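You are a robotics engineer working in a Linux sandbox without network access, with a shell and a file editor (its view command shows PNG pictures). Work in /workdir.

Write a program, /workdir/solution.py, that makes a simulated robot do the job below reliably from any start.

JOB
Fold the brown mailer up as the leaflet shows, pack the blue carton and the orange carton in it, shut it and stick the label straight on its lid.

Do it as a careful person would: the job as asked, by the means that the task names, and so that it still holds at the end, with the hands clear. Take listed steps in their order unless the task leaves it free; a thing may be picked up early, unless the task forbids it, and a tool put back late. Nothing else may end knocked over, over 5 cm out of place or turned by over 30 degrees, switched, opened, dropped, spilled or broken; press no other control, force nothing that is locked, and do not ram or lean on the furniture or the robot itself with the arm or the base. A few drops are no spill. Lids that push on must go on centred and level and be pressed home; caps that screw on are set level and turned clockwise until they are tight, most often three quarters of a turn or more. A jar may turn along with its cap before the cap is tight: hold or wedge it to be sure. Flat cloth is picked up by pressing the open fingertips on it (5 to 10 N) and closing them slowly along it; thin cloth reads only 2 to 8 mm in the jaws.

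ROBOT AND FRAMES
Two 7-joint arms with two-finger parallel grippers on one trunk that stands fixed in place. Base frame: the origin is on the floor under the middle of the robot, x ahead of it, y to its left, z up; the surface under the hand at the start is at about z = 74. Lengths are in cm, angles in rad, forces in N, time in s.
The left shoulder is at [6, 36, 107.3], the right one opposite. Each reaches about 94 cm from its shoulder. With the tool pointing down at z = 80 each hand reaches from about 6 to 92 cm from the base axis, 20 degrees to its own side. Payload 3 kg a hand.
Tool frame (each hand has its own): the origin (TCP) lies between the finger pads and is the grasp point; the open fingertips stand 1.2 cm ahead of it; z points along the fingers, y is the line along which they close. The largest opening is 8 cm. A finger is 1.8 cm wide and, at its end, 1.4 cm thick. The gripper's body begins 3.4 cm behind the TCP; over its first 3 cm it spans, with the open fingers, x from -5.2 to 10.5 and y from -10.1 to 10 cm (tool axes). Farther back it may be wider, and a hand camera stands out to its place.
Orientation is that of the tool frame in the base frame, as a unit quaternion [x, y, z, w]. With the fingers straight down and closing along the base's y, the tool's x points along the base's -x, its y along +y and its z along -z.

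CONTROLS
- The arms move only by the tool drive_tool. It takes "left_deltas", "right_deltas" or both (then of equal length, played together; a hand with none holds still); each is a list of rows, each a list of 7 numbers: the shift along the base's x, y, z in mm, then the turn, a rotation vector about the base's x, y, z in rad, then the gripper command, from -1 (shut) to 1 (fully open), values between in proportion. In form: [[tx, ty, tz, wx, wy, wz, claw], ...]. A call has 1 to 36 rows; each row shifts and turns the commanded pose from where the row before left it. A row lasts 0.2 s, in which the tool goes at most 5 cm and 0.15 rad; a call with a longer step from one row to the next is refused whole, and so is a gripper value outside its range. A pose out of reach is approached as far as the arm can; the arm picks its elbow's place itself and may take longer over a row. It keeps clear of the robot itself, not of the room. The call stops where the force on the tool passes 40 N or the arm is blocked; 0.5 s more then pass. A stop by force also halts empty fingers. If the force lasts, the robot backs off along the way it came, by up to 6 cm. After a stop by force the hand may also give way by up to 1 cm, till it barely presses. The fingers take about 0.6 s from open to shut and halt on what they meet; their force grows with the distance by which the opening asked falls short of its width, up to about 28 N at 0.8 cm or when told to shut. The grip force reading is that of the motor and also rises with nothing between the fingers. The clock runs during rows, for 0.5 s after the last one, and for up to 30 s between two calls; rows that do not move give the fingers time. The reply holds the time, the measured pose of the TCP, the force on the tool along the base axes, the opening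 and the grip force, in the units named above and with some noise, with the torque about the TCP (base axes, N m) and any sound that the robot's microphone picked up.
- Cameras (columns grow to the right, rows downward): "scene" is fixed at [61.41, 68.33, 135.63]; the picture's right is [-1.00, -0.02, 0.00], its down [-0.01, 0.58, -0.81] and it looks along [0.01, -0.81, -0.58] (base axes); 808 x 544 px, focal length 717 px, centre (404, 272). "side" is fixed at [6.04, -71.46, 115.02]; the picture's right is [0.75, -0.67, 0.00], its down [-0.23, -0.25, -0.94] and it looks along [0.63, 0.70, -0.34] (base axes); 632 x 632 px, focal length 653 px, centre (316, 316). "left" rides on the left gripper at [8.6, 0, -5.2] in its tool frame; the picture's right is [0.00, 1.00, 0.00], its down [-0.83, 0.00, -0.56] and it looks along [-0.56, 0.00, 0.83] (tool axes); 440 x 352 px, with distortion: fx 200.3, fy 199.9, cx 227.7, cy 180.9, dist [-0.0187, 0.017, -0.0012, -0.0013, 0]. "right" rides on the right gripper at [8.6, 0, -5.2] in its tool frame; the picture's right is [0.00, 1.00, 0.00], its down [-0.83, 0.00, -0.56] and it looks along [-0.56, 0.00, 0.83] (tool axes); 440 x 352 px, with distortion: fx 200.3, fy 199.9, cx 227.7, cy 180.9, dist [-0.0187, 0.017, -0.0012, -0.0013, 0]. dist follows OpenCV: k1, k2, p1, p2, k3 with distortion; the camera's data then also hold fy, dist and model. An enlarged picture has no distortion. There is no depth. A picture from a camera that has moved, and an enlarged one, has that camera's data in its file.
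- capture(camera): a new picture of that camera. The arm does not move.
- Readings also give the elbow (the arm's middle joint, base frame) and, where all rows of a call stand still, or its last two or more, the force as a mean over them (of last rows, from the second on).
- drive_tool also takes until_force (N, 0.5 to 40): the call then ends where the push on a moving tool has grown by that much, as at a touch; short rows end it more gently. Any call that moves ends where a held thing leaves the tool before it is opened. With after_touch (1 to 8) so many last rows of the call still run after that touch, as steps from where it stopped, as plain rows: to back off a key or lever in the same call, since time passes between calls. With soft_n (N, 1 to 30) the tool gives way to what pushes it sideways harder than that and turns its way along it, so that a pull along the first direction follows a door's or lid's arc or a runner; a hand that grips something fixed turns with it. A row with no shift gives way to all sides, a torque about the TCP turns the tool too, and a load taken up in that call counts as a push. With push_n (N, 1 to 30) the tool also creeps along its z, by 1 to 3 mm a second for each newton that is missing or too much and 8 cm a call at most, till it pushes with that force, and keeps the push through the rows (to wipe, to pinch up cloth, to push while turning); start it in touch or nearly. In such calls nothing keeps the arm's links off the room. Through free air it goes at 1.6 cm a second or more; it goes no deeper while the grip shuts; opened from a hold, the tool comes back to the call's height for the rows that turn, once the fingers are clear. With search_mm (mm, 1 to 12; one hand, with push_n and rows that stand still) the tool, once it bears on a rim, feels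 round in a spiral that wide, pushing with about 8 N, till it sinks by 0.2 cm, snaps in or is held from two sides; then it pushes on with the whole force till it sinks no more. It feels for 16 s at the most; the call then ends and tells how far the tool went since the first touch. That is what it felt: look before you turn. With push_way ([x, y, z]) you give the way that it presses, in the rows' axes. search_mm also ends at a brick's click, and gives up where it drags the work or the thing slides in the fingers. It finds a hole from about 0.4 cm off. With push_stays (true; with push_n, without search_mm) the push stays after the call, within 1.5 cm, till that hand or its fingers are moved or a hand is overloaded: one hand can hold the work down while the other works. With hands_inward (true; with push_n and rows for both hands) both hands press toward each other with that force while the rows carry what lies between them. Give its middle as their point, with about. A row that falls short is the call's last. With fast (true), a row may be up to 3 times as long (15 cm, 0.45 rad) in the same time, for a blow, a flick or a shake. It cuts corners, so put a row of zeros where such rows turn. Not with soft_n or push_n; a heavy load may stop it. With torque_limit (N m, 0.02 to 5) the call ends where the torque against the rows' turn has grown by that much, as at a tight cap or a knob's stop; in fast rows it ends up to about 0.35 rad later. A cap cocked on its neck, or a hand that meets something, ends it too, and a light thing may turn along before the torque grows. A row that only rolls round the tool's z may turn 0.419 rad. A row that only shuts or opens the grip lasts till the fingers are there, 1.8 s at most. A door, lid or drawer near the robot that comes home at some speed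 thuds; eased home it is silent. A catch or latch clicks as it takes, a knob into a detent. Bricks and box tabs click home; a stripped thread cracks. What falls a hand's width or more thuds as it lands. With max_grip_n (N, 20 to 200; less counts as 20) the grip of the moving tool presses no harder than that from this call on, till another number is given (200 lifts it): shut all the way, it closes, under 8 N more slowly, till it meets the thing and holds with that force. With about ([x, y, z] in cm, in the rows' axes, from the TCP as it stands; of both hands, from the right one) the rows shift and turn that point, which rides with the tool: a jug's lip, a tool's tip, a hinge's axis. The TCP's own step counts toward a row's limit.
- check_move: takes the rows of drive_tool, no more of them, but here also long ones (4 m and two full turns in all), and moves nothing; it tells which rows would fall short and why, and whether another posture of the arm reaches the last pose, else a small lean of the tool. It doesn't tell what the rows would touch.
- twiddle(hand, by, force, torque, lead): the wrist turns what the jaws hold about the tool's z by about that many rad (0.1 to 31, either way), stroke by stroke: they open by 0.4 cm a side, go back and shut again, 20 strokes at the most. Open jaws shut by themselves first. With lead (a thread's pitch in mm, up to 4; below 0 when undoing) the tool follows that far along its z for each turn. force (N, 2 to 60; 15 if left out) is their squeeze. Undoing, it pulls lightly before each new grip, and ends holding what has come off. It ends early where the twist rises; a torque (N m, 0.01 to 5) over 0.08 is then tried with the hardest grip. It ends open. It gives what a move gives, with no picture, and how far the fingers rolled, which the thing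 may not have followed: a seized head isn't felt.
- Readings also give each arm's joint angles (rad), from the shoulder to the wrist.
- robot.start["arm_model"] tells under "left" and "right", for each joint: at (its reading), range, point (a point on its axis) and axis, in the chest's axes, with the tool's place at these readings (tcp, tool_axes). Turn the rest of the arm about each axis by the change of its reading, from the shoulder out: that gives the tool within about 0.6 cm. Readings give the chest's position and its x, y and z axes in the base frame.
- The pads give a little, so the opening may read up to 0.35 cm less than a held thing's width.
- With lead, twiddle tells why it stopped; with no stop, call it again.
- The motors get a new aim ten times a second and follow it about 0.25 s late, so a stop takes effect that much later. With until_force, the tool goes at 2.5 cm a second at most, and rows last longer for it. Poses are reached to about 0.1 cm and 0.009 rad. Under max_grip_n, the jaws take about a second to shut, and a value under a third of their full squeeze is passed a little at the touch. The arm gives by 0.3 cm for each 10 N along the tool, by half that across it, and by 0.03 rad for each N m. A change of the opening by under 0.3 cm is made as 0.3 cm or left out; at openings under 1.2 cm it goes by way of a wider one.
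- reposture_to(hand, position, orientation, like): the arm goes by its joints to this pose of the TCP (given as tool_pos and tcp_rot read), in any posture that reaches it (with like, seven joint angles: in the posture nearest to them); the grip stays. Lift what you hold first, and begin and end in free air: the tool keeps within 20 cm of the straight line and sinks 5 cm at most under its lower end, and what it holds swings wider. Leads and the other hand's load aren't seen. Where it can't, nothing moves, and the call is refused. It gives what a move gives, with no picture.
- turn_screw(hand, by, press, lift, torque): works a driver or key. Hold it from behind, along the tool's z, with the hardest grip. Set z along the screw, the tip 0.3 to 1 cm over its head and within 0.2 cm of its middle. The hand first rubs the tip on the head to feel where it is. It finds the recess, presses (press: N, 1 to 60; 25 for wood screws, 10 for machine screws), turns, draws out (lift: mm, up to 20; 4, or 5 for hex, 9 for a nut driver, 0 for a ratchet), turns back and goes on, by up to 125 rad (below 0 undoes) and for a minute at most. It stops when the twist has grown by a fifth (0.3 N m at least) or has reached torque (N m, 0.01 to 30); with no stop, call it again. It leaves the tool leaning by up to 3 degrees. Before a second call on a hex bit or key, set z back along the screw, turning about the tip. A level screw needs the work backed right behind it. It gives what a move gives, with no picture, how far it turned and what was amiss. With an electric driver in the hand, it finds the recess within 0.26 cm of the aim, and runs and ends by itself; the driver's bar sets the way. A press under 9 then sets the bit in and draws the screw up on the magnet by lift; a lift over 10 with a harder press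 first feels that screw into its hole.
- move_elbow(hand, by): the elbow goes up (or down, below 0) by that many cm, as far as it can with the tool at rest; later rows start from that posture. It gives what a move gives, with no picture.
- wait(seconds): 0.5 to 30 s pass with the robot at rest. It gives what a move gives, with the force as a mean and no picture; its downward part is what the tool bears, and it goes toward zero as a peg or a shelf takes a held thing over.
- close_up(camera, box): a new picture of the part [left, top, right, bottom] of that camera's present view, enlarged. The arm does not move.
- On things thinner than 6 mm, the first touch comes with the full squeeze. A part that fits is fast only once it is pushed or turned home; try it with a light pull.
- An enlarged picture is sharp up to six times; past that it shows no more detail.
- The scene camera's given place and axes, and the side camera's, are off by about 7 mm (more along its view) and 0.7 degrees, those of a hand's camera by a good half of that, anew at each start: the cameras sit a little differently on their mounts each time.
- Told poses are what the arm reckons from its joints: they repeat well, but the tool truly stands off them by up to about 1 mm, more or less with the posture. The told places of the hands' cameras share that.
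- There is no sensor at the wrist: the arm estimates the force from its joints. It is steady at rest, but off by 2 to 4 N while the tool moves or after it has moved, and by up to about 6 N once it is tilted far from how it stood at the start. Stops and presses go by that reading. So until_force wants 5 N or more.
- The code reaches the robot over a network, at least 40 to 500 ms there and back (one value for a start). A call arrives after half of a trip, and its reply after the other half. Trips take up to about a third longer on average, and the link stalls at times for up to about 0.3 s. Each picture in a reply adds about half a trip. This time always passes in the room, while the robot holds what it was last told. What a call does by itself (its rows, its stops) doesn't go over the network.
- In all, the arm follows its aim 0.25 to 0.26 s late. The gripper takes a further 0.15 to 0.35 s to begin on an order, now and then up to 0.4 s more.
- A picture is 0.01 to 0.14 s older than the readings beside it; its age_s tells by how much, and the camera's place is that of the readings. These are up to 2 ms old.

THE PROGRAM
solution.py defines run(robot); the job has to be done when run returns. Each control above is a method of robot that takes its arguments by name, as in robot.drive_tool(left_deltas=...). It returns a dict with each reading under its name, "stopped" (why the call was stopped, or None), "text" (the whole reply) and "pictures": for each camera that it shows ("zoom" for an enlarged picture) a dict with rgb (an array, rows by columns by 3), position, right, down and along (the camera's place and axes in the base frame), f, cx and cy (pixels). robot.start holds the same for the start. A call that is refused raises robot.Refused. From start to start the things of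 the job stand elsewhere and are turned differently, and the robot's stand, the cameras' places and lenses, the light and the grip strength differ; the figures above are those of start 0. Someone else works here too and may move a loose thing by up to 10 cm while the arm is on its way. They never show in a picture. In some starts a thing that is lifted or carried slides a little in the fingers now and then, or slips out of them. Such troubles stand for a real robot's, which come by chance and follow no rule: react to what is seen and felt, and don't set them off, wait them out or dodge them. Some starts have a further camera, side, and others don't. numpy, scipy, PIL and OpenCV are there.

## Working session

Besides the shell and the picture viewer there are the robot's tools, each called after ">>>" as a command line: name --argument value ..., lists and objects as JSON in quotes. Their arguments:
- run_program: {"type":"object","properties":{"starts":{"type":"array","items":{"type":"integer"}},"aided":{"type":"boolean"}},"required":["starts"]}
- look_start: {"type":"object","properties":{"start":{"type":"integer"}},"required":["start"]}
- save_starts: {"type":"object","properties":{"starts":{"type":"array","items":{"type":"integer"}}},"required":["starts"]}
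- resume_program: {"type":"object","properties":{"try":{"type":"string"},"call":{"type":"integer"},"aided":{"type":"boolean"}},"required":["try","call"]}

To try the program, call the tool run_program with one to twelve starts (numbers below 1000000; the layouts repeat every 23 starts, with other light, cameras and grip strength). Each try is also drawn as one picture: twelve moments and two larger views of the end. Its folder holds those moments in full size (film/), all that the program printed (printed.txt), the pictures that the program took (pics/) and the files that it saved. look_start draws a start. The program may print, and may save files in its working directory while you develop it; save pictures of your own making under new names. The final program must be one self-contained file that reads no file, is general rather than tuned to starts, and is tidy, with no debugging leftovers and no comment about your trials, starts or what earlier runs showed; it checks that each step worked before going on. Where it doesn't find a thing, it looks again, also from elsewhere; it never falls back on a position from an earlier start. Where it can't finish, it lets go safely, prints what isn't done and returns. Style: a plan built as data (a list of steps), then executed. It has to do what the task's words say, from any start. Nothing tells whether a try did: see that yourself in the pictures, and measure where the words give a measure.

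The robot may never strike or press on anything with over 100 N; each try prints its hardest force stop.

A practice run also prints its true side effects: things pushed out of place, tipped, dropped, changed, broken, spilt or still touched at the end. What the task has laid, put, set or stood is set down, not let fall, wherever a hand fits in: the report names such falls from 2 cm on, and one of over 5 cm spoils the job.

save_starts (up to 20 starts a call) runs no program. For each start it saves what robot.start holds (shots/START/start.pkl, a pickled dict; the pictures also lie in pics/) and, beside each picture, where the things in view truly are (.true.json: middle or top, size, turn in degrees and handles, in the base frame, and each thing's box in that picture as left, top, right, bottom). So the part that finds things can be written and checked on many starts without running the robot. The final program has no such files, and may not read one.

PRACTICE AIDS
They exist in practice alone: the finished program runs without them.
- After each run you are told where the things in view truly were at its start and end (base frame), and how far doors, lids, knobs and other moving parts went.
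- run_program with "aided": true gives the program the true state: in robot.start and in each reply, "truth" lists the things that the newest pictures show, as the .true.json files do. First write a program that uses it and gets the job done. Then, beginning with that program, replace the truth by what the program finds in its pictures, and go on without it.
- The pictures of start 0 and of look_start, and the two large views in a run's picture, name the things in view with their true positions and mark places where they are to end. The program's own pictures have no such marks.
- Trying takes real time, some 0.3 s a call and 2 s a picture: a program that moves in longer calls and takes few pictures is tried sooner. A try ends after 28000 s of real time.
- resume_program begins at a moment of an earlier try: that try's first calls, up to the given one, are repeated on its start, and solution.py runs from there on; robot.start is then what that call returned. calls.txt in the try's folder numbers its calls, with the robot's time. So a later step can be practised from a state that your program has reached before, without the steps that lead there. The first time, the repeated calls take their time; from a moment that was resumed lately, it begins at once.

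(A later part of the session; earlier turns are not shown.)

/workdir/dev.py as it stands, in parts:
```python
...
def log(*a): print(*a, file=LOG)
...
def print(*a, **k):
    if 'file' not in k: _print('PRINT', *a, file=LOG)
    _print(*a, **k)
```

>>> run_program --starts '[2,3,7,6]' --aided true

```text
start 2: the program ran to its end; ended at 296 s after 137 calls; force stops 4, the hardest at 40 N; side effects: none; picture: runs/071_start2/film.png
truly, at the start (base frame, cm): brown mailer middle [58.9, -1.4, 74.1], turned -84.0 degrees; blue carton middle [77.7, -18.1, 75.1], turned 65.0 degrees; brown mailer inside top [59.3, -1.3, 74.3], turned -84.0 degrees; orange carton middle [58.6, -36.2, 75.1], turned 85.0 degrees; label middle [63.8, 31.1, 81.5], turned -115.0 degrees; brown mailer right front ear middle [52.2, -13.0, 74.1], turned to -0.0 degrees (shut 90.0, open 0.0); brown mailer right inner wall middle [60.7, -18.7, 74.1], turned to 0.0 degrees (shut 90.0, open 0.0); brown mailer right wall top middle [60.4, -15.8, 74.1], turned to 0.0 degrees (shut 90.0, open 0.0); brown mailer right outer wall middle [60.1, -12.8, 74.1], turned to -0.0 degrees (shut 90.0, open 0.0); label feeder middle [67.9, 29.1, 77.7], turned -115.0 degrees; brown mailer front wall middle [50.9, -2.2, 74.1], turned to 0.0 degrees (shut 90.0, open 0.0); brown mailer right back ear middle [67.9, -11.3, 74.1], turned to 0.0 degrees (shut 90.0, open 0.0); brown mailer left inner wall middle [57.0, 15.9, 74.1], turned to 0.0 degrees (shut 90.0, open 0.0); brown mailer back wall middle [66.9, -0.5, 74.1], turned to -0.0 degrees (shut 90.0, open 0.0); brown mailer left wall top middle [57.3, 13.0, 74.1], turned to 0.0 degrees (shut 90.0, open 0.0); brown mailer left back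 ear middle [65.6, 10.3, 74.1], turned to 0.0 degrees (shut 90.0, open 0.0)
truly, at the end (base frame, cm): brown mailer middle [46.8, -8.4, 74.2], turned -96.0 degrees; blue carton middle [77.3, -31.5, 75.1], turned 95.0 degrees; brown mailer inside top [47.2, -8.5, 74.3], turned -96.0 degrees; orange carton middle [58.6, -36.2, 75.1], turned 85.0 degrees; label middle [63.8, 31.1, 81.5], turned -115.0 degrees; brown mailer right inner wall middle [45.0, -25.8, 74.2], turned to 0.3 degrees (shut 90.0, open 0.0); brown mailer left inner wall middle [48.7, 8.9, 74.2], turned to 0.1 degrees (shut 90.0, open 0.0); brown mailer right front ear middle [39.6, -18.6, 76.5], turned to -1.2 degrees (shut 90.0, open 0.0); brown mailer left front ear middle [41.8, 3.0, 76.5], turned to -0.8 degrees (shut 90.0, open 0.0); brown mailer right wall top middle [45.3, -22.9, 74.2], turned to 0.3 degrees (shut 90.0, open 0.0); brown mailer left wall top middle [48.3, 6.0, 74.2], turned to -0.1 degrees (shut 90.0, open 0.0); brown mailer right outer wall middle [45.7, -19.9, 74.2], turned to 0.1 degrees (shut 90.0, open 0.0); brown mailer left outer wall middle [48.0, 3.0, 74.2], turned to -0.0 degrees (shut 90.0, open 0.0); brown mailer right back ear middle [53.2, -20.0, 75.4], turned to 0.0 degrees (shut 90.0, open 0.0); brown mailer left back ear middle [55.5, 1.6, 75.4], turned to 0.2 degrees (shut 90.0, open 0.0); brown mailer right lid wing middle [59.9, -19.0, 80.5], turned to 41.1 degrees (shut 90.0, open 0.0)
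truly, parts that move: brown mailer right front ear turns from 90 (shut) to 0 (open) degrees: -0 at the start, -1.3 to 0.1 on the way, -1.2 at the end; brown mailer right inner wall turns from 90 (shut) to 0 (open) degrees: 0 at the start, 0 to 0.4 on the way, 0.3 at the end; brown mailer right wall top turns from 90 (shut) to 0 (open) degrees: 0 at the start, 0 to 0.4 on the way, 0.3 at the end; brown mailer right outer wall turns from 90 (shut) to 0 (open) degrees: -0 at the start, -0.3 to 0.3 on the way, 0.1 at the end; brown mailer front wall turns from 90 (shut) to 0 (open) degrees: 0 at the start, 0 to 133.8 on the way, 72.6 at the end; brown mailer right back ear turns from 90 (shut) to 0 (open) degrees: 0 at the start, -1 to 0.6 on the way, 0 at the end; brown mailer left inner wall turns from 90 (shut) to 0 (open) degrees: 0 at the start, -1.2 to 2.9 on the way, 0.1 at the end; brown mailer back wall turns from 90 (shut) to 0 (open) degrees: -0 at the start, -0 to 85 on the way, 30.5 at the end
Could not fold the front wall up this time: stopped in row 15 (left hand): the force on the tool passed its limit at 40 N (the readings are from after the stop); the commanded pose is now the measured one.
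Could not fold the front wall up this time: stopped in row 8 (left hand): the force on the tool passed its limit at 40 N (the readings are from after the stop); the commanded pose is now the measured one.
Could not raise the back wall this time: stopped in row 2 (right hand): the force on the tool passed its limit at 40 N (the readings are from after the stop); the commanded pose is now the measured one.
Could not fold the back wall up this time: stopped in row 26 (right hand): the force on the tool passed its limit at 40 N (the readings are from after the stop); the commanded pose is now the measured one.
GAVE UP fold the back wall up every try has failed

start 3: the program ran to its end; ended at 15 s after 12 calls; force stops 0; side effects: none; picture: runs/071_start3/film.png
truly, at the start (base frame, cm): brown mailer middle [64.2, 0.5, 74.1], turned 61.0 degrees; blue carton middle [71.0, -18.9, 75.1], turned -33.0 degrees; brown mailer inside top [63.8, 0.7, 74.3], turned 61.0 degrees; orange carton middle [74.5, -32.8, 75.1], turned 35.0 degrees; label middle [79.2, 35.7, 81.5], turned -124.0 degrees; brown mailer right lid wing middle [54.8, 16.7, 74.1], turned to 0.0 degrees (shut 90.0, open 0.0); brown mailer tuck flap middle [43.7, 12.0, 74.1], turned to -0.0 degrees (shut 90.0, open 0.0); brown mailer lid middle [50.2, 8.3, 74.1], turned to -0.0 degrees (shut 90.0, open 0.0); brown mailer right back ear middle [62.5, 13.8, 74.1], turned to 0.0 degrees (shut 90.0, open 0.0); brown mailer left inner wall middle [55.7, -14.7, 74.1], turned to 0.0 degrees (shut 90.0, open 0.0); brown mailer back wall middle [57.1, 4.4, 74.1], turned to -0.0 degrees (shut 90.0, open 0.0); brown mailer left wall top middle [57.1, -12.1, 74.1], turned to 0.0 degrees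 (shut 90.0, open 0.0); brown mailer left front ear middle [65.8, -12.8, 74.1], turned to -0.0 degrees (shut 90.0, open 0.0); brown mailer left outer wall middle [58.5, -9.5, 74.1], turned to -0.0 degrees (shut 90.0, open 0.0); brown mailer left lid wing middle [45.5, -0.1, 74.1], turned to 0.0 degrees (shut 90.0, open 0.0); brown mailer right outer wall middle [69.8, 10.5, 74.1], turned to -0.0 degrees (shut 90.0, open 0.0)
truly, at the end (base frame, cm): brown mailer middle [64.2, 0.5, 74.1], turned 61.0 degrees; blue carton middle [71.0, -18.9, 75.1], turned -33.0 degrees; brown mailer inside top [63.8, 0.7, 74.3], turned 61.0 degrees; orange carton middle [74.5, -32.8, 75.1], turned 35.0 degrees; label middle [79.2, 35.7, 81.5], turned -124.0 degrees; brown mailer back wall middle [57.1, 4.4, 74.1], turned to -0.0 degrees (shut 90.0, open 0.0); brown mailer left front ear middle [65.8, -12.8, 74.1], turned to -0.0 degrees (shut 90.0, open 0.0); brown mailer right back ear middle [62.5, 13.8, 74.1], turned to 0.0 degrees (shut 90.0, open 0.0); brown mailer lid middle [50.2, 8.3, 74.1], turned to -0.0 degrees (shut 90.0, open 0.0); brown mailer right lid wing middle [54.8, 16.7, 74.1], turned to 0.0 degrees (shut 90.0, open 0.0); brown mailer front wall middle [71.2, -3.4, 74.1], turned to 0.0 degrees (shut 90.0, open 0.0); brown mailer left outer wall middle [58.5, -9.5, 74.1], turned to -0.0 degrees (shut 90.0, open 0.0); brown mailer right outer wall middle [69.8, 10.5, 74.1], turned to -0.0 degrees (shut 90.0, open 0.0); brown mailer left wall top middle [57.1, -12.1, 74.1], turned to 0.0 degrees (shut 90.0, open 0.0); brown mailer left inner wall middle [55.7, -14.7, 74.1], turned to 0.0 degrees (shut 90.0, open 0.0); brown mailer left back ear middle [52.0, -5.1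, 74.1], turned to 0.0 degrees (shut 90.0, open 0.0)
truly, parts that move: brown mailer right lid wing turns from 90 (shut) to 0 (open) degrees: 0 at the start, 0 to 0 on the way, 0 at the end; brown mailer tuck flap turns from 90 (shut) to 0 (open) degrees: -0 at the start, -0 to -0 on the way, -0 at the end; brown mailer lid turns from 90 (shut) to 0 (open) degrees: -0 at the start, -0 to -0 on the way, -0 at the end; brown mailer right back ear turns from 90 (shut) to 0 (open) degrees: 0 at the start, 0 to 0 on the way, 0 at the end; brown mailer left inner wall turns from 90 (shut) to 0 (open) degrees: 0 at the start, 0 to 0 on the way, 0 at the end; brown mailer back wall turns from 90 (shut) to 0 (open) degrees: -0 at the start, -0 to -0 on the way, -0 at the end; brown mailer left wall top turns from 90 (shut) to 0 (open) degrees: 0 at the start, 0 to 0 on the way, 0 at the end; brown mailer left front ear turns from 90 (shut) to 0 (open) degrees: -0 at the start, -0 to -0 on the way, -0 at the end
GAVE UP find the things a pose is out of reach

start 7: the program ran to its end; ended at 253 s after 134 calls; force stops 3, the hardest at 40 N; side effects: none; picture: runs/071_start7/film.png
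truly, at the start (base frame, cm): brown mailer middle [57.1, -19.0, 74.1], turned -47.0 degrees; blue carton middle [76.6, -35.7, 75.1], turned 106.0 degrees; brown mailer inside top [57.4, -18.7, 74.3], turned -47.0 degrees; orange carton middle [77.6, -45.3, 75.1], turned 121.0 degrees; label middle [79.9, 20.9, 81.5], turned -65.0 degrees; brown mailer left lid wing middle [62.4, -1.0, 74.1], turned to 0.0 degrees (shut 90.0, open 0.0); brown mailer right front ear middle [58.6, -32.3, 74.1], turned to -0.0 degrees (shut 90.0, open 0.0); brown mailer left back ear middle [55.5, -5.6, 74.1], turned to 0.0 degrees (shut 90.0, open 0.0); brown mailer front wall middle [51.2, -24.4, 74.1], turned to 0.0 degrees (shut 90.0, open 0.0); brown mailer right wall top middle [66.9, -29.6, 74.1], turned to 0.0 degrees (shut 90.0, open 0.0); brown mailer left inner wall middle [45.3, -6.1, 74.1], turned to 0.0 degrees (shut 90.0, open 0.0); brown mailer right inner wall middle [68.8, -31.8, 74.1], turned to 0.0 degrees (shut 90.0, open 0.0); brown mailer right outer wall middle [64.8, -27.4, 74.1], turned to -0.0 degrees (shut 90.0, open 0.0); brown mailer left wall top middle [47.3, -8.3, 74.1], turned to 0.0 degrees (shut 90.0, open 0.0); brown mailer tuck flap middle [74.3, -3.1, 74.1], turned to -0.0 degrees (shut 90.0, open 0.0); brown mailer lid middle [68.8, -8.2, 74.1], turned to -0.0 degrees (shut 90.0, open 0.0)
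truly, at the end (base frame, cm): brown mailer middle [48.8, -0.1, 74.2], turned -92.0 degrees; blue carton middle [76.6, -35.7, 75.1], turned 106.0 degrees; brown mailer inside top [49.2, -0.1, 74.3], turned -92.0 degrees; orange carton middle [77.6, -45.3, 75.1], turned 121.0 degrees; label middle [79.9, 20.9, 81.5], turned -65.0 degrees; brown mailer right lid wing middle [53.8, -9.8, 84.8], turned to 8.5 degrees (shut 90.0, open 0.0); brown mailer left lid wing middle [54.6, 9.4, 84.8], turned to 0.4 degrees (shut 90.0, open 0.0); brown mailer right inner wall middle [48.2, -17.5, 74.3], turned to 1.1 degrees (shut 90.0, open 0.0); brown mailer left inner wall middle [49.3, 17.3, 74.2], turned to 0.4 degrees (shut 90.0, open 0.0); brown mailer left front ear middle [42.5, 10.9, 76.4], turned to -11.5 degrees (shut 90.0, open 0.0); brown mailer left wall top middle [49.2, 14.4, 74.2], turned to -0.4 degrees (shut 90.0, open 0.0); brown mailer right wall top middle [48.3, -14.6, 74.2], turned to 1.0 degrees (shut 90.0, open 0.0); brown mailer right back ear middle [54.6, -11.0, 76.6], turned to -17.7 degrees (shut 90.0, open 0.0); brown mailer tuck flap middle [54.4, -0.3, 92.2], turned to 0.0 degrees (shut 90.0, open 0.0); brown mailer left back ear middle [55.3, 10.5, 76.7], turned to -17.7 degrees (shut 90.0, open 0.0); brown mailer right front ear middle [41.9, -10.7, 76.4], turned to -9.4 degrees (shut 90.0, open 0.0)
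truly, parts that move: brown mailer left lid wing turns from 90 (shut) to 0 (open) degrees: 0 at the start, 0 to 0.4 on the way, 0.4 at the end; brown mailer right front ear turns from 90 (shut) to 0 (open) degrees: -0 at the start, -29.6 to 0.6 on the way, -9.4 at the end; brown mailer left back ear turns from 90 (shut) to 0 (open) degrees: 0 at the start, -42.7 to 0.5 on the way, -17.7 at the end; brown mailer front wall turns from 90 (shut) to 0 (open) degrees: 0 at the start, -0.1 to 147.4 on the way, 72.5 at the end; brown mailer right wall top turns from 90 (shut) to 0 (open) degrees: 0 at the start, 0 to 1.3 on the way, 1 at the end; brown mailer left inner wall turns from 90 (shut) to 0 (open) degrees: 0 at the start, 0 to 1.3 on the way, 0.4 at the end; brown mailer right inner wall turns from 90 (shut) to 0 (open) degrees: 0 at the start, 0 to 1.3 on the way, 1.1 at the end; brown mailer right outer wall turns from 90 (shut) to 0 (open) degrees: -0 at the start, -0.1 to 0.8 on the way, 0 at the end
Could not slide the mailer to the table's edge this time: stopped in row 12 (left hand): the force on the tool passed its limit at 40 N (the readings are from after the stop); the commanded pose is now the measured one.
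Could not slide the mailer to the table's edge this time: stopped in row 15 (left hand): the force on the tool passed its limit at 40 N (the readings are from after the stop); the commanded pose is now the measured one.
END

start 6: the program ran to its end; ended at 36 s after 24 calls; force stops 0; side effects: none; picture: runs/071_start6/film.png
truly, at the start (base frame, cm): brown mailer middle [64.8, -10.6, 74.1], turned -123.0 degrees; blue carton middle [91.1, -35.6, 75.1], turned 12.0 degrees; brown mailer inside top [65.2, -10.8, 74.3], turned -123.0 degrees; orange carton middle [68.2, -38.1, 75.1], turned 36.0 degrees; label middle [71.3, 21.8, 81.5], turned -62.0 degrees; brown mailer right inner wall middle [55.4, -25.2, 74.1], turned to 0.0 degrees (shut 90.0, open 0.0); brown mailer right wall top middle [57.0, -22.8, 74.1], turned to 0.0 degrees (shut 90.0, open 0.0); brown mailer right outer wall middle [58.6, -20.3, 74.1], turned to -0.0 degrees (shut 90.0, open 0.0); brown mailer right front ear middle [52.3, -15.4, 74.1], turned to -0.0 degrees (shut 90.0, open 0.0); brown mailer right back ear middle [65.6, -24.0, 74.1], turned to 0.0 degrees (shut 90.0, open 0.0); brown mailer left front ear middle [64.1, 2.8, 74.1], turned to -0.0 degrees (shut 90.0, open 0.0); brown mailer right lid wing middle [73.1, -27.4, 74.1], turned to 0.0 degrees (shut 90.0, open 0.0); brown mailer front wall middle [58.1, -6.3, 74.1], turned to 0.0 degrees (shut 90.0, open 0.0); label feeder middle [75.3, 24.0, 77.7], turned -62.0 degrees; brown mailer back wall middle [71.6, -15.0, 74.1], turned to -0.0 degrees (shut 90.0, open 0.0); brown mailer left wall top middle [72.7, 1.6, 74.1], turned to 0.0 degrees (shut 90.0, open 0.0)
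truly, at the end (base frame, cm): brown mailer middle [64.8, -10.6, 74.1], turned -123.0 degrees; blue carton middle [91.1, -35.6, 75.1], turned 12.0 degrees; brown mailer inside top [65.2, -10.8, 74.3], turned -123.0 degrees; orange carton middle [68.2, -38.1, 75.1], turned 36.0 degrees; label middle [71.3, 21.8, 81.5], turned -62.0 degrees; label feeder middle [75.3, 24.0, 77.7], turned -62.0 degrees; brown mailer left inner wall middle [74.3, 4.0, 74.1], turned to 0.0 degrees (shut 90.0, open 0.0); brown mailer right inner wall middle [55.4, -25.2, 74.1], turned to 0.0 degrees (shut 90.0, open 0.0); brown mailer left wall top middle [72.7, 1.6, 74.1], turned to 0.0 degrees (shut 90.0, open 0.0); brown mailer right wall top middle [57.0, -22.8, 74.1], turned to 0.0 degrees (shut 90.0, open 0.0); brown mailer left outer wall middle [71.1, -0.9, 74.1], turned to -0.0 degrees (shut 90.0, open 0.0); brown mailer right outer wall middle [58.6, -20.3, 74.1], turned to -0.0 degrees (shut 90.0, open 0.0); brown mailer left front ear middle [64.1, 2.8, 74.1], turned to -0.0 degrees (shut 90.0, open 0.0); brown mailer right front ear middle [52.3, -15.4, 74.1], turned to -0.0 degrees (shut 90.0, open 0.0); brown mailer left back ear middle [77.4, -5.8, 74.1], turned to 0.0 degrees (shut 90.0, open 0.0); brown mailer right back ear middle [65.6, -24.0, 74.1], turned to 0.0 degrees (shut 90.0, open 0.0)
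truly, parts that move: brown mailer right inner wall turns from 90 (shut) to 0 (open) degrees: 0 at the start, 0 to 0 on the way, 0 at the end; brown mailer right wall top turns from 90 (shut) to 0 (open) degrees: 0 at the start, 0 to 0 on the way, 0 at the end; brown mailer right outer wall turns from 90 (shut) to 0 (open) degrees: -0 at the start, -0 to -0 on the way, -0 at the end; brown mailer right front ear turns from 90 (shut) to 0 (open) degrees: -0 at the start, -0 to -0 on the way, -0 at the end; brown mailer right back ear turns from 90 (shut) to 0 (open) degrees: 0 at the start, 0 to 0 on the way, 0 at the end; brown mailer left front ear turns from 90 (shut) to 0 (open) degrees: -0 at the start, -0 to -0 on the way, -0 at the end; brown mailer right lid wing turns from 90 (shut) to 0 (open) degrees: 0 at the start, 0 to 0 on the way, 0 at the end; brown mailer front wall turns from 90 (shut) to 0 (open) degrees: 0 at the start, 0 to 0 on the way, 0 at the end
Could not move the blue carton aside this time: a pose is out of reach.
Could not move the blue carton aside this time: a pose is out of reach.
GAVE UP move the blue carton aside every try has failed
```

```bash
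cd /workdir; cut -c1-170 runs/071_start7/log.txt
```

```text
== 0 find the things (call 0)
1 0s survey:979 M=(57.1,-19.0,0.1,-47) B=(76.6,-35.7,1.1,106) O=(77.6,-45.3,1.1,121) Lb=(79.9,20.9,7.5,-65)
2 2s survey:983 L[1,-1,-1]w8.0 R[0,-1,0]w8.0 
5 4s survey:983 L[1,0,-1]w8.0 R[-2,-1,-1]w8.0 
8 7s survey:983 L[3,0,0]w8.0 R[-2,0,0]w8.0 
SURVEY box [-0.05  0.02 -0.21] [ 0.09 -0.    0.01] [ 0.02  0.04 -0.51] label [ 0.1  0.6 -1. ]
  edge 44.25 site {'x': np.float64(51.15), 'y': 0, 'z': 74.0, 'yaw': -90} bench 58
11 12s go_home:933<look:1015 L[1,0,0]w8.0 R[1,0,0]w8.0 
12 13s go_home:936<look:1015 L[1,0,1]w8.0 
LOOK find the things | err [-0.05  0.02 -0.21] 
== 1 move the blue carton aside (call 15)
== 2 move the orange carton aside (call 15)
== 3 slide the mailer to the table's edge (call 15)
16 17s slide:1098 L[0,-1,0]w0.0 R[0,0,-1]w0.0 
17 18s slide:1100 L[1,1,1]w0.0 R[0,0,0]w0.0 
18 20s slide:1103 L[0,0,0]w0.0  STOP stopped in row 5 (left hand): the force on the tool changed by as much as was asked; the commanded pose now lies on the row's line, a
19 21s slide:1105 L[0,0,1]w0.0 
20 22s slide:1103 R[0,-1,2]w0.0  STOP stopped in row 4 (right hand): the force on the tool changed by as much as was asked; the commanded pose now lies on the row's line,
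21 23s slide:1105 R[0,0,1]w0.0 
22 26s slide:1109 L[1,-2,1]w0.2 R[0,0,0]w0.0 Rfe=1 M=(53.8,-7.1,0.2,-47) STOP stopped in row 12 (left hand): the force on the tool passed its limit at 40 N (the readings 
PRINT Could not slide the mailer to the table's edge this time: stopped in row 12 (left hand): the force on the tool passed its limit at 40 N (the readings are from after
23 28s let_go:945 L[-1,1,0]w1.7 M=(53.6,-7.3,0.2,-47)
24 29s let_go:946 L[1,-1,-1]w1.7 Lo=1 Lt=-1 Rfe=0 Rbe=1 Ro=1 Rt=1 Ri=1 M=(53.5,-7.1,0.2,-46)
25 31s let_go:945 R[0,0,0]w0.0 
26 32s let_go:946 R[0,0,-2]w0.0 
27 37s go_home:933<look:1015 L[1,0,0]w8.0 R[1,-2,0]w8.0 
28 38s go_home:936<look:1015 L[2,-1,0]w8.0 
LOOK slide the mailer to the table's edge | err [  3.6 -11.9  -1. ] 
32 42s slide:1098 L[1,-2,0]w0.0 R[-1,0,1]w0.0 
33 43s slide:1100 L[0,-1,-1]w0.0 R[0,-1,0]w0.0 
34 45s slide:1103 L[2,0,1]w0.0  STOP stopped in row 4 (left hand): the force on the tool changed by as much as was asked; the commanded pose now lies on the row's line, a
35 46s slide:1105 L[2,0,1]w0.0 
36 47s slide:1103 R[1,-2,1]w0.0  STOP stopped in row 5 (right hand): the force on the tool changed by as much as was asked; the commanded pose now lies on the row's line,
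37 48s slide:1105 R[0,-2,1]w0.0 
38 52s slide:1109 L[0,-2,1]w1.0 R[-1,-1,0]w0.0 Lo=0 Lt=0 Ro=0 M=(51.0,-0.1,0.2,-88) STOP stopped in row 15 (left hand): the force on the tool passed its limit at 40 N (th
PRINT Could not slide the mailer to the table's edge this time: stopped in row 15 (left hand): the force on the tool passed its limit at 40 N (the readings are from after
39 54s let_go:945 L[0,-2,0]w2.5 M=(50.7,0.0,0.2,-87)
40 56s let_go:946 L[2,0,-2]w2.5 
41 57s let_go:945 R[-1,-1,1]w0.0 
42 58s let_go:946 R[0,0,-2]w0.0 
43 64s go_home:933<look:1015 L[3,-1,0]w8.0 R[-1,0,0]w8.0 
44 66s go_home:936<look:1015 L[0,0,1]w8.0 
LOOK slide the mailer to the table's edge | err [ 2.8 -7.1 41. ] 
48 70s slide:1098 L[1,-2,0]w0.0 R[-1,-1,2]w0.0 
49 72s slide:1100 L[0,0,0]w0.0 R[1,-1,0]w0.0 
50 73s slide:1103 L[1,0,-1]w0.0  STOP stopped in row 5 (left hand): the force on the tool passed its limit at 40 N (the readings are from after the stop); the commanded p
51 74s slide:1105 L[1,0,-1]w0.0 
52 75s slide:1103 R[-1,-2,2]w0.0  STOP stopped in row 4 (right hand): the force on the tool changed by as much as was asked; the commanded pose now lies on the row's line
53 76s slide:1105 R[-1,-1,1]w0.0 
54 78s slide:1109 L[1,-2,0]w0.0 R[1,1,0]w0.0 M=(50.9,-0.1,0.2,-88)
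55 81s go_home:933<look:1015 L[3,0,0]w8.0 R[0,0,0]w8.0 
56 85s go_home:936<look:1015 L[1,-2,-1]w8.0 
LOOK slide the mailer to the table's edge | err [ 0.25  0.1  -2.  ] 
== 4 fold the front wall up (call 59)
60 89s fold_front:1116 L[0,-1,-2]w8.0 R[-1,-1,0]w0.0 
61 90s hold_down:952<fold_front:1118 L[2,-1,0]w8.0 
62 92s hold_down:953<fold_front:1118 L[2,-2,1]w8.0  STOP stopped in row 5 (left hand): the force on the tool changed by as much as was asked; the commanded pose now lies 
63 93s hold_down:954<fold_front:1118 L[-4,3,18]w8.0 M=(50.9,-0.1,0.1,-88)
64 95s fold_front:1119 L[-4,4,19]w8.0 R[-1,-2,0]w0.0 
65 99s fold_front:1120 L[-3,2,20]w8.0 R[-8,0,1]w0.0 fw=136 Lfe=-2 Rfe=-2 M=(51.0,-0.2,0.1,-88)
66 106s fold_front:1122 L[-2,1,19]w8.0 R[-2,-2,24]w0.0 fw=147 Lfe=-30 Rfe=-30
67 108s fold_front:1123 L[-3,2,19]w8.0 R[-3,0,1]w0.0 fw=140 Lfe=-15 Rfe=-15
68 109s fold_front:1124 L[-2,2,19]w8.0 R[0,0,0]w0.0 fw=86 Lfe=-13 Rfe=-13
69 110s fold_front:1125 L[0,-1,-2]w8.0 M=(51.0,-0.2,0.2,-88)
70 115s go_home:933<look:1015 L[2,0,2]w8.0 R[0,0,0]w8.0 
71 116s go_home:936<look:1015 L[2,0,2]w8.0 
72 119s go_home:936<look:1015 R[0,0,1]w8.0 
LOOK fold the front wall up | err [-0.1  0.1  0. ] fw=86(-1) Lfe=-13(+13) Rfe=-13(+13)
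== 5 raise the back wall (call 75)
76 126s take_wall:959<raise_back:1130 L[0,0,0]w6.0 R[0,-1,0]w0.0 
77 128s take_wall:961<raise_back:1130 L[0,-2,0]w1.9 
78 129s take_wall:962<raise_back:1130 L[0,-2,0]w0.3 
79 131s raise_back:1131 L[2,0,-2]w0.3 R[0,1,1]w0.0 fw=79 bw=1 Lt=1 Li=1 M=(50.9,2.2,3.5,-86,t9)
80 132s raise_back:1133 R[1,-2,0]w0.0 l=1
81 134s raise_back:1135 L[1,4,11]w0.3 fw=73 bw=0 l=0 Rfe=-9 Rw=1 M=(51.2,-0.3,0.2,-87)
82 137s raise_back:1136 L[1,0,0]w3.0 
83 140s raise_back:1137 L[-1,0,0]w8.0 Ro=1
84 142s raise_back:1138 L[0,0,2]w8.0 
85 144s raise_back:1139 L[3,-1,2]w8.0 M=(51.2,-0.3,0.1,-87) STOP stopped in row 10 (left hand): the force on the tool changed by as much as was asked; the commanded pose 
86 146s raise_back:1140 L[-1,1,16]w7.9 
87 150s raise_back:1142 L[0,1,16]w7.9 R[1,-1,0]w0.0 
88 153s raise_back:1143 L[1,2,17]w7.9 R[0,0,1]w0.0 
89 154s raise_back:1144 L[1,2,-1]w8.0 M=(51.2,-0.3,0.2,-87)
90 162s go_home:933<look:1015 L[0,-2,-2]w8.0 R[0,0,0]w8.0 
91 163s go_home:936<look:1015 R[0,0,0]w8.0 
LOOK raise the back wall | err [-0.2  0.1 -1. ] fw=73(+13) bw=0(+42) Lfe=-13(-0) Rfe=-9(-4)
95 169s take_wall:959<raise_back:1130 L[1,0,0]w6.0 R[0,1,1]w0.0 
96 171s take_wall:961<raise_back:1130 L[0,-2,0]w2.0 fw=71 M=(51.1,-0.3,0.2,-87)
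97 172s take_wall:962<raise_back:1130 L[0,-2,0]w0.3 fw=72 M=(51.2,-0.3,0.2,-87)
98 174s raise_back:1131 L[1,-1,0]w0.3 R[0,0,1]w0.0 fw=67 Lo=4 Lt=2 M=(51.1,0.5,5.5,-87,t18)
99 176s raise_back:1133 R[0,-1,0]w0.0 
100 178s raise_back:1135 L[1,1,2]w0.3 fw=72 Lfe=-12 Lo=1 Lt=1 M=(50.9,-0.2,1.4,-86,t13)
101 179s raise_back:1136 L[1,0,2]w3.0 M=(50.9,-0.2,1.5,-86,t12)
102 183s raise_back:1137 L[0,0,0]w8.0 M=(50.9,-0.1,1.4,-86,t12)
103 184s raise_back:1138 L[0,0,0]w8.0 
104 186s raise_back:1139 L[1,0,3]w8.0 bw=4 l=3 Rw=5 M=(50.9,-0.1,1.0,-86,t9) STOP stopped in row 7 (left hand): the force on the tool changed by as much as was asked; the
105 188s raise_back:1140 L[-1,5,14]w8.0 bw=14 l=6 Rw=20 M=(51.0,-0.1,0.1,-86)
106 193s raise_back:1142 L[-1,6,17]w8.0 R[2,1,0]w0.0 bw=85 l=8 Rw=12
107 196s raise_back:1143 L[0,4,16]w8.0 R[0,0,-1]w0.0 bw=40 l=1 Rw=7
108 197s raise_back:1144 L[0,0,-2]w8.0 
109 204s go_home:933<look:1015 L[1,-2,0]w8.0 R[1,-1,0]w8.0 
110 205s go_home:936<look:1015 R[-1,0,0]w8.0 
LOOK raise the back wall | err [ 0.2 -0.2 -1. ] fw=72(+0) bw=40(+2) Lfe=-12(-1) Rfe=-9(+0) Rw=7(-6)
== 6 fold the back wall up (call 113)
114 211s crease_back:1150 L[1,-1,1]w8.0 R[0,0,1]w0.0 
115 212s hold_down:952<crease_back:1152 L[1,-2,2]w8.0 
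116 214s hold_down:953<crease_back:1152 L[1,0,1]w8.0 Lo=0 Lt=0 Li=0 M=(51.0,-0.1,0.2,-86) STOP stopped in row 5 (left hand): the force on the tool changed by as much as w
117 216s hold_down:954<crease_back:1152 L[-4,1,15]w8.0 
118 220s crease_back:1154 L[-4,1,16]w8.0 R[2,-2,2]w0.0 Lbe=-1 Rbe=0 Ro=0 Rw=15 M=(51.0,-0.1,0.1,-86)
119 221s crease_back:1155 L[1,-2,-2]w8.0 Rw=13 M=(51.0,-0.1,0.1,-87)
120 224s crease_back:1157 L[1,0,-1]w0.0 bw=132 l=4 Rw=11 M=(50.9,-0.1,0.2,-89)
121 225s crease_back:1158 L[-1,0,0]w0.0 bw=133 l=2 Rw=9 M=(50.7,-0.1,0.1,-89) STOP stopped in row 6 (left hand): the force on the tool changed by as much as was asked; th
122 233s crease_back:1159 L[-3,2,26]w0.0 bw=153 Lbe=-43 Rbe=-43 Rw=8
123 234s crease_back:1160 L[0,0,-4]w0.0 bw=124 l=1 Lbe=-18 Rbe=-18 M=(49.1,-0.1,0.2,-89)
124 237s crease_back:1161 L[1,0,0]w8.0 Rw=9 M=(48.9,-0.1,0.1,-91)
125 237s hold_down:952<crease_back:1162 L[1,0,1]w8.0 M=(48.8,-0.1,0.1,-91)
126 239s hold_down:953<crease_back:1162 L[2,0,0]w8.0 M=(48.8,-0.1,0.1,-92) STOP stopped in row 5 (left hand): the force on the tool changed by as much as was asked; the c
127 241s hold_down:954<crease_back:1162 L[-2,0,11]w8.0 M=(48.8,-0.1,0.2,-92)
128 244s crease_back:1163 L[-2,2,14]w8.0 R[-1,1,0]w0.0 bw=88 Rw=8
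129 245s crease_back:1164 L[2,-2,-1]w8.0 
130 251s go_home:933<look:1015 L[1,0,-2]w8.0 R[2,0,-1]w8.0 
131 252s go_home:936<look:1015 R[0,-1,-1]w8.0 
LOOK fold the back wall up | err [2.2 0.  6. ] fw=72(+0) bw=88(-2) Lfe=-12(+0) Lbe=-18(+18) Rfe=-9(+0) Rbe=-18(+19) Rw=8(-1)
END 0
PRINT END
```

```bash
cd /workdir && cat > lg.py <<'EOF'
"""lg.py RUN [from] [to] : compact log; from/to are call numbers; 's' = summary"""
import sys,glob,re
for d in sorted(glob.glob(f'runs/{sys.argv[1]}*')):
    a=sys.argv[2:]; summary=a[:1]==['s']; lo,hi=(0,9999) if summary else ([int(x) for x in a]+[0,9999][len(a):]); n=0; print('#####',d[5:]); pend=None
    for l in open(d+'/log.txt'):
        l=l.rstrip(); m=re.match(r'(\d+) \d+s ',l)
        if m: n=int(m[1])
        if not lo<=n<=hi: continue
        l=re.sub(r'STOP stopped in row (\d+) \((\w)\w+ hand\): the force on the tool changed.*',r'touch',l)
        l=re.sub(r'stopped in row (\d+) \((\w)\w+ hand\): the force on the tool passed.*',r'40N row\1 \2',l)
        l=re.sub(r'np.float64\(([^)]*)\)',r'\1',l); l=re.sub(r' \d+s ',' ',l,1) if m else l; l=re.sub(r'(hold_down|take_wall|go_home|let_go|set_down|leave_wall|pick):\d+<\w+',r'\1',l)
        if l.startswith('=='): pend=l; continue
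        if m and not re.search('STOP|reach|HEARD|REFUSED',l) and (summary or '=' not in l): continue
        if l.startswith('PRINT Could') and '40N' in l: continue
        if pend: print(pend); pend=None
        print(l.replace('w8.0','').replace('w0.0','')[:200])
EOF
python3 lg.py 071_start2; python3 lg.py 071_start3; python3 lg.py 071_start6
```

```text
##### 071_start2
== 0 find the things (call 0)
1 survey:979 M=(58.9,-1.4,0.1,-84) B=(77.7,-18.1,1.1,65) O=(58.6,-36.2,1.1,85) Lb=(63.8,31.1,7.5,-115)
SURVEY box [ 0.05 -0.01  0.49] [ 0.27 -0.05  0.65] [ 0.17 -0.22 -0.37] label [ 0.2 -0.1  1. ]
  edge 44.25 site {'x': 51.15, 'y': -8, 'z': 74.0, 'yaw': -90} bench 58
LOOK find the things | err [ 0.05 -0.01  0.49]
== 1 move the blue carton aside (call 14)
19 pick:1060 R[0,0,0]w4.6 B=(77.7,-18.1,3.1,65)
20 park:1064 R[0,1,0]w4.6 B=(77.1,-31.9,4.6,90)
21 set_down:1065 R[0,0,1]w4.6 B=(77.1,-31.9,2.2,90)
22 set_down:1065 R[-1,0,2]w4.6 B=(77.2,-31.9,1.1,90) touch
23 set_down:1065 R[-1,-1,1]w5.2 B=(77.1,-31.9,1.1,90)
LOOK move the blue carton aside | err [0. 0. 0.]
== 3 slide the mailer to the table's edge (call 28)
35 slide:1109 L[-1,0,0] R[1,1,0] M=(51.0,-7.7,0.2,-90)
LOOK slide the mailer to the table's edge | err [ 0.15 -0.3   0.  ]
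== 4 fold the front wall up (call 40)
43 hold_down:1118 L[-1,1,-2] M=(51.0,-7.7,0.1,-90) touch
46 fold_front:1120 R[-2,-2,2] fw=132 M=(51.3,-7.8,0.1,-89) STOP 40N row15 l
47 let_go:945 L[0,1,-2] fw=131
48 let_go:946 L[-1,1,-1] M=(51.4,-7.8,0.1,-89)
50 let_go:946 R[-1,-1,1] fw=75 M=(53.0,-7.8,0.2,-89)
LOOK fold the front wall up | err [-2.   0.1 -1. ] fw=75(-75)
58 hold_down:1118 L[-1,1,0] M=(53.0,-7.8,0.1,-89) touch
60 fold_front:1119 L[-9,6,20] R[-1,0,1] M=(53.1,-7.8,0.1,-89)
61 fold_front:1120 R[-2,-1,4] fw=134 Lfe=-1 Rfe=-1 M=(53.3,-7.8,0.1,-88) STOP 40N row8 l
62 let_go:945 L[-1,0,0] fw=133
63 let_go:946 L[-1,0,-3] fw=134
65 let_go:946 R[0,-2,0] fw=78 M=(55.0,-7.8,0.2,-87)
LOOK fold the front wall up | err [-2.  0. -2.] fw=78(-3)
== 5 raise the back wall (call 70)
73 take_wall:1130 L[0,0,1]w0.3 fw=77
74 raise_back:1131 L[0,-1,2]w0.3 R[-7,-2,24] fw=72 Lo=2 Lt=3 Li=2 M=(54.8,-7.0,5.5,-87,t18)
75 raise_back:1133 R[0,0,1]w0.9 Li=3 M=(54.9,-6.9,5.4,-87,t18) STOP 40N row2 r
76 let_go:945 L[1,1,0]w1.8 Lo=0 Lt=1 Li=1 Rbe=1 M=(54.8,-7.2,0.2,-89)
LOOK raise the back wall | err [ 0.2 -0.6  2. ] fw=72(+6)
88 take_wall:1130 L[0,0,2]w0.3 M=(54.7,-7.2,0.2,-89)
89 raise_back:1131 L[1,1,2]w0.3 R[-6,-1,23] fw=67 Lo=2 Lt=3 Li=2 M=(54.7,-6.4,5.4,-89,t18)
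90 raise_back:1133 R[1,1,1] Li=3 M=(54.8,-6.4,5.4,-89,t18) B=(77.2,-31.6,1.1,93)
91 raise_back:1135 L[2,1,5]w0.3 fw=73 Lo=1 Lt=1 Li=1 Rw=2 M=(54.6,-7.1,1.4,-88,t13)
92 raise_back:1136 L[1,1,2]w3.0 M=(54.6,-7.1,1.5,-89,t12)
93 raise_back:1137 L[0,1,0] M=(54.5,-7.0,1.5,-89,t12)
95 raise_back:1139 L[0,0,4] bw=6 l=4 Rw=8 M=(54.6,-6.9,0.9,-88,t8) touch
96 raise_back:1140 L[0,3,16] bw=14 l=7 Rw=19 M=(54.7,-6.9,0.1,-88)
97 raise_back:1142 L[0,2,16] R[2,1,0] bw=85 l=8 Rw=13
98 raise_back:1143 L[0,3,15] R[1,2,1] bw=41 l=1 Rw=7
100 go_home:1015 L[0,0,-1] R[0,1,0] Lw=1
LOOK raise the back wall | err [ 0.1 -0.3 -1. ] fw=73(-0) bw=41(+1) Rw=7(-7)
== 6 fold the back wall up (call 105)
108 hold_down:1152 L[-1,2,1] Lo=0 Lt=0 Li=0 M=(54.7,-6.9,0.2,-88) touch
110 crease_back:1154 L[-5,3,16] R[1,0,4] Li=1 Rw=74 M=(54.7,-6.9,0.1,-88) B=(77.3,-31.5,1.1,95)
111 crease_back:1155 L[1,0,0] Li=0 Rw=62 M=(54.2,-6.1,0.1,-90)
112 crease_back:1157 L[-1,1,-2] bw=46 l=0 Lo=1 Lw=0 Rbe=-1 Rw=64 M=(48.0,-8.6,3.1,-96,t32)
113 crease_back:1158 L[-1,2,-2] bw=47 Rbe=0 Rw=54 M=(48.9,-8.6,4.2,-96,t47)
114 crease_back:1159 L[-3,8,28] l=1
115 crease_back:1160 L[-1,1,-3] l=0 M=(48.7,-8.6,4.2,-96,t47)
116 crease_back:1161 L[0,1,1] bw=36 l=-1 Lo=0 Lt=-2 Li=-1 Rw=51 M=(47.3,-8.5,2.2,-96,t21)
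117 hold_down:1162 L[1,0,0] bw=23 l=-2 Lt=-1 Li=0 Rw=49 M=(46.9,-8.5,0.9,-96,t8)
118 hold_down:1162 L[0,2,2] bw=19 Lt=0 Rw=40 M=(46.8,-8.4,0.2,-96) touch
119 hold_down:1162 L[-2,3,12] Rw=39
120 crease_back:1163 L[-1,2,10] R[-1,3,0] bw=30 Rw=41
LOOK fold the back wall up | err [7.9 1.5 8. ] fw=73(+0) bw=30(+56) l=-2(+3) Rw=41(-34)
128 crease_back:1150 L[2,0,-1] R[-2,2,6]w0.3  STOP 40N row26 r
LOOK fold the back wall up | err [0. 0. 0.] fw=73(+0) bw=30(+0) l=-2(+0) Rw=41(+0)
GAVE UP fold the back wall up every try has failed
PRINT GAVE UP fold the back wall up every try has failed
##### 071_start3
== 0 find the things (call 0)
1 survey:979 M=(64.2,0.5,0.1,61) B=(71.0,-18.9,1.1,-33) O=(74.5,-32.8,1.1,35) Lb=(79.2,35.7,7.5,-124)
SURVEY box [ 0.06  0.15 -0.21] [ 0.04 -0.   -0.02] [-0.   -0.05 -0.23] label [  0.3  -0.2 -14. ]
  edge 44.25 site {'x': 51.15, 'y': 0, 'z': 74.0, 'yaw': -90} bench 58
11 go_home:1015 L[-1,1,0] R[-1,2,-1]  STOP stopped in row 6 (left hand): the arm was blocked (arm near the other arm); the commanded pose is now the measured one left hand out of reach, approached as 
GAVE UP find the things a pose is out of reach
PRINT GAVE UP find the things a pose is out of reach
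##### 071_start6
== 0 find the things (call 0)
1 survey:979 M=(64.8,-10.6,0.1,-123) B=(91.1,-35.6,1.1,12) O=(68.2,-38.1,1.1,36) Lb=(71.3,21.8,7.5,-62)
SURVEY box [ 0.25 -0.05 -0.04] [ 0.27 -0.28 -0.43] [ 0.07 -0.19 -0.02] label [0.2 0.2 2. ]
  edge 49.25 site {'x': 56.15, 'y': -12, 'z': 74.0, 'yaw': -90} bench 58
LOOK find the things | err [ 0.25 -0.05 -0.04]
== 1 move the blue carton aside (call 14)
15 pick:1060 R[0,0,0]w7.0  right hand out of reach, approached as far as the arm can: row 9 (row 9: the arm is stretched; short by 0.7 cm and 0.017 rad)
PRINT Could not move the blue carton aside this time: a pose is out of reach.
LOOK move the blue carton aside | err [0. 0. 0.]
20 pick:1060 R[1,-1,-2]w7.0  right hand out of reach, approached as far as the arm can: row 9 (row 9: the arm is stretched; short by 0.7 cm and 0.017 rad)
PRINT Could not move the blue carton aside this time: a pose is out of reach.
LOOK move the blue carton aside | err [0. 0. 0.]
GAVE UP move the blue carton aside every try has failed
PRINT GAVE UP move the blue carton aside every try has failed/workdir/lg.py:11: DeprecationWarning: 'count' is passed as positional argument
  l=re.sub(r'np.float64\(([^)]*)\)',r'\1',l); l=re.sub(r' \d+s ',' ',l,1) if m else l; l=re.sub(r'(hold_down|take_wall|go_home|let_go|set_down|leave_wall|pick):\d+<\w+',r'\1',l)
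/workdir/lg.py:11: DeprecationWarning: 'count' is passed as positional argument
  l=re.sub(r'np.float64\(([^)]*)\)',r'\1',l); l=re.sub(r' \d+s ',' ',l,1) if m else l; l=re.sub(r'(hold_down|take_wall|go_home|let_go|set_down|leave_wall|pick):\d+<\w+',r'\1',l)
/workdir/lg.py:11: DeprecationWarning: 'count' is passed as positional argument
  l=re.sub(r'np.float64\(([^)]*)\)',r'\1',l); l=re.sub(r' \d+s ',' ',l,1) if m else l; l=re.sub(r'(hold_down|take_wall|go_home|let_go|set_down|leave_wall|pick):\d+<\w+',r'\1',l)
```

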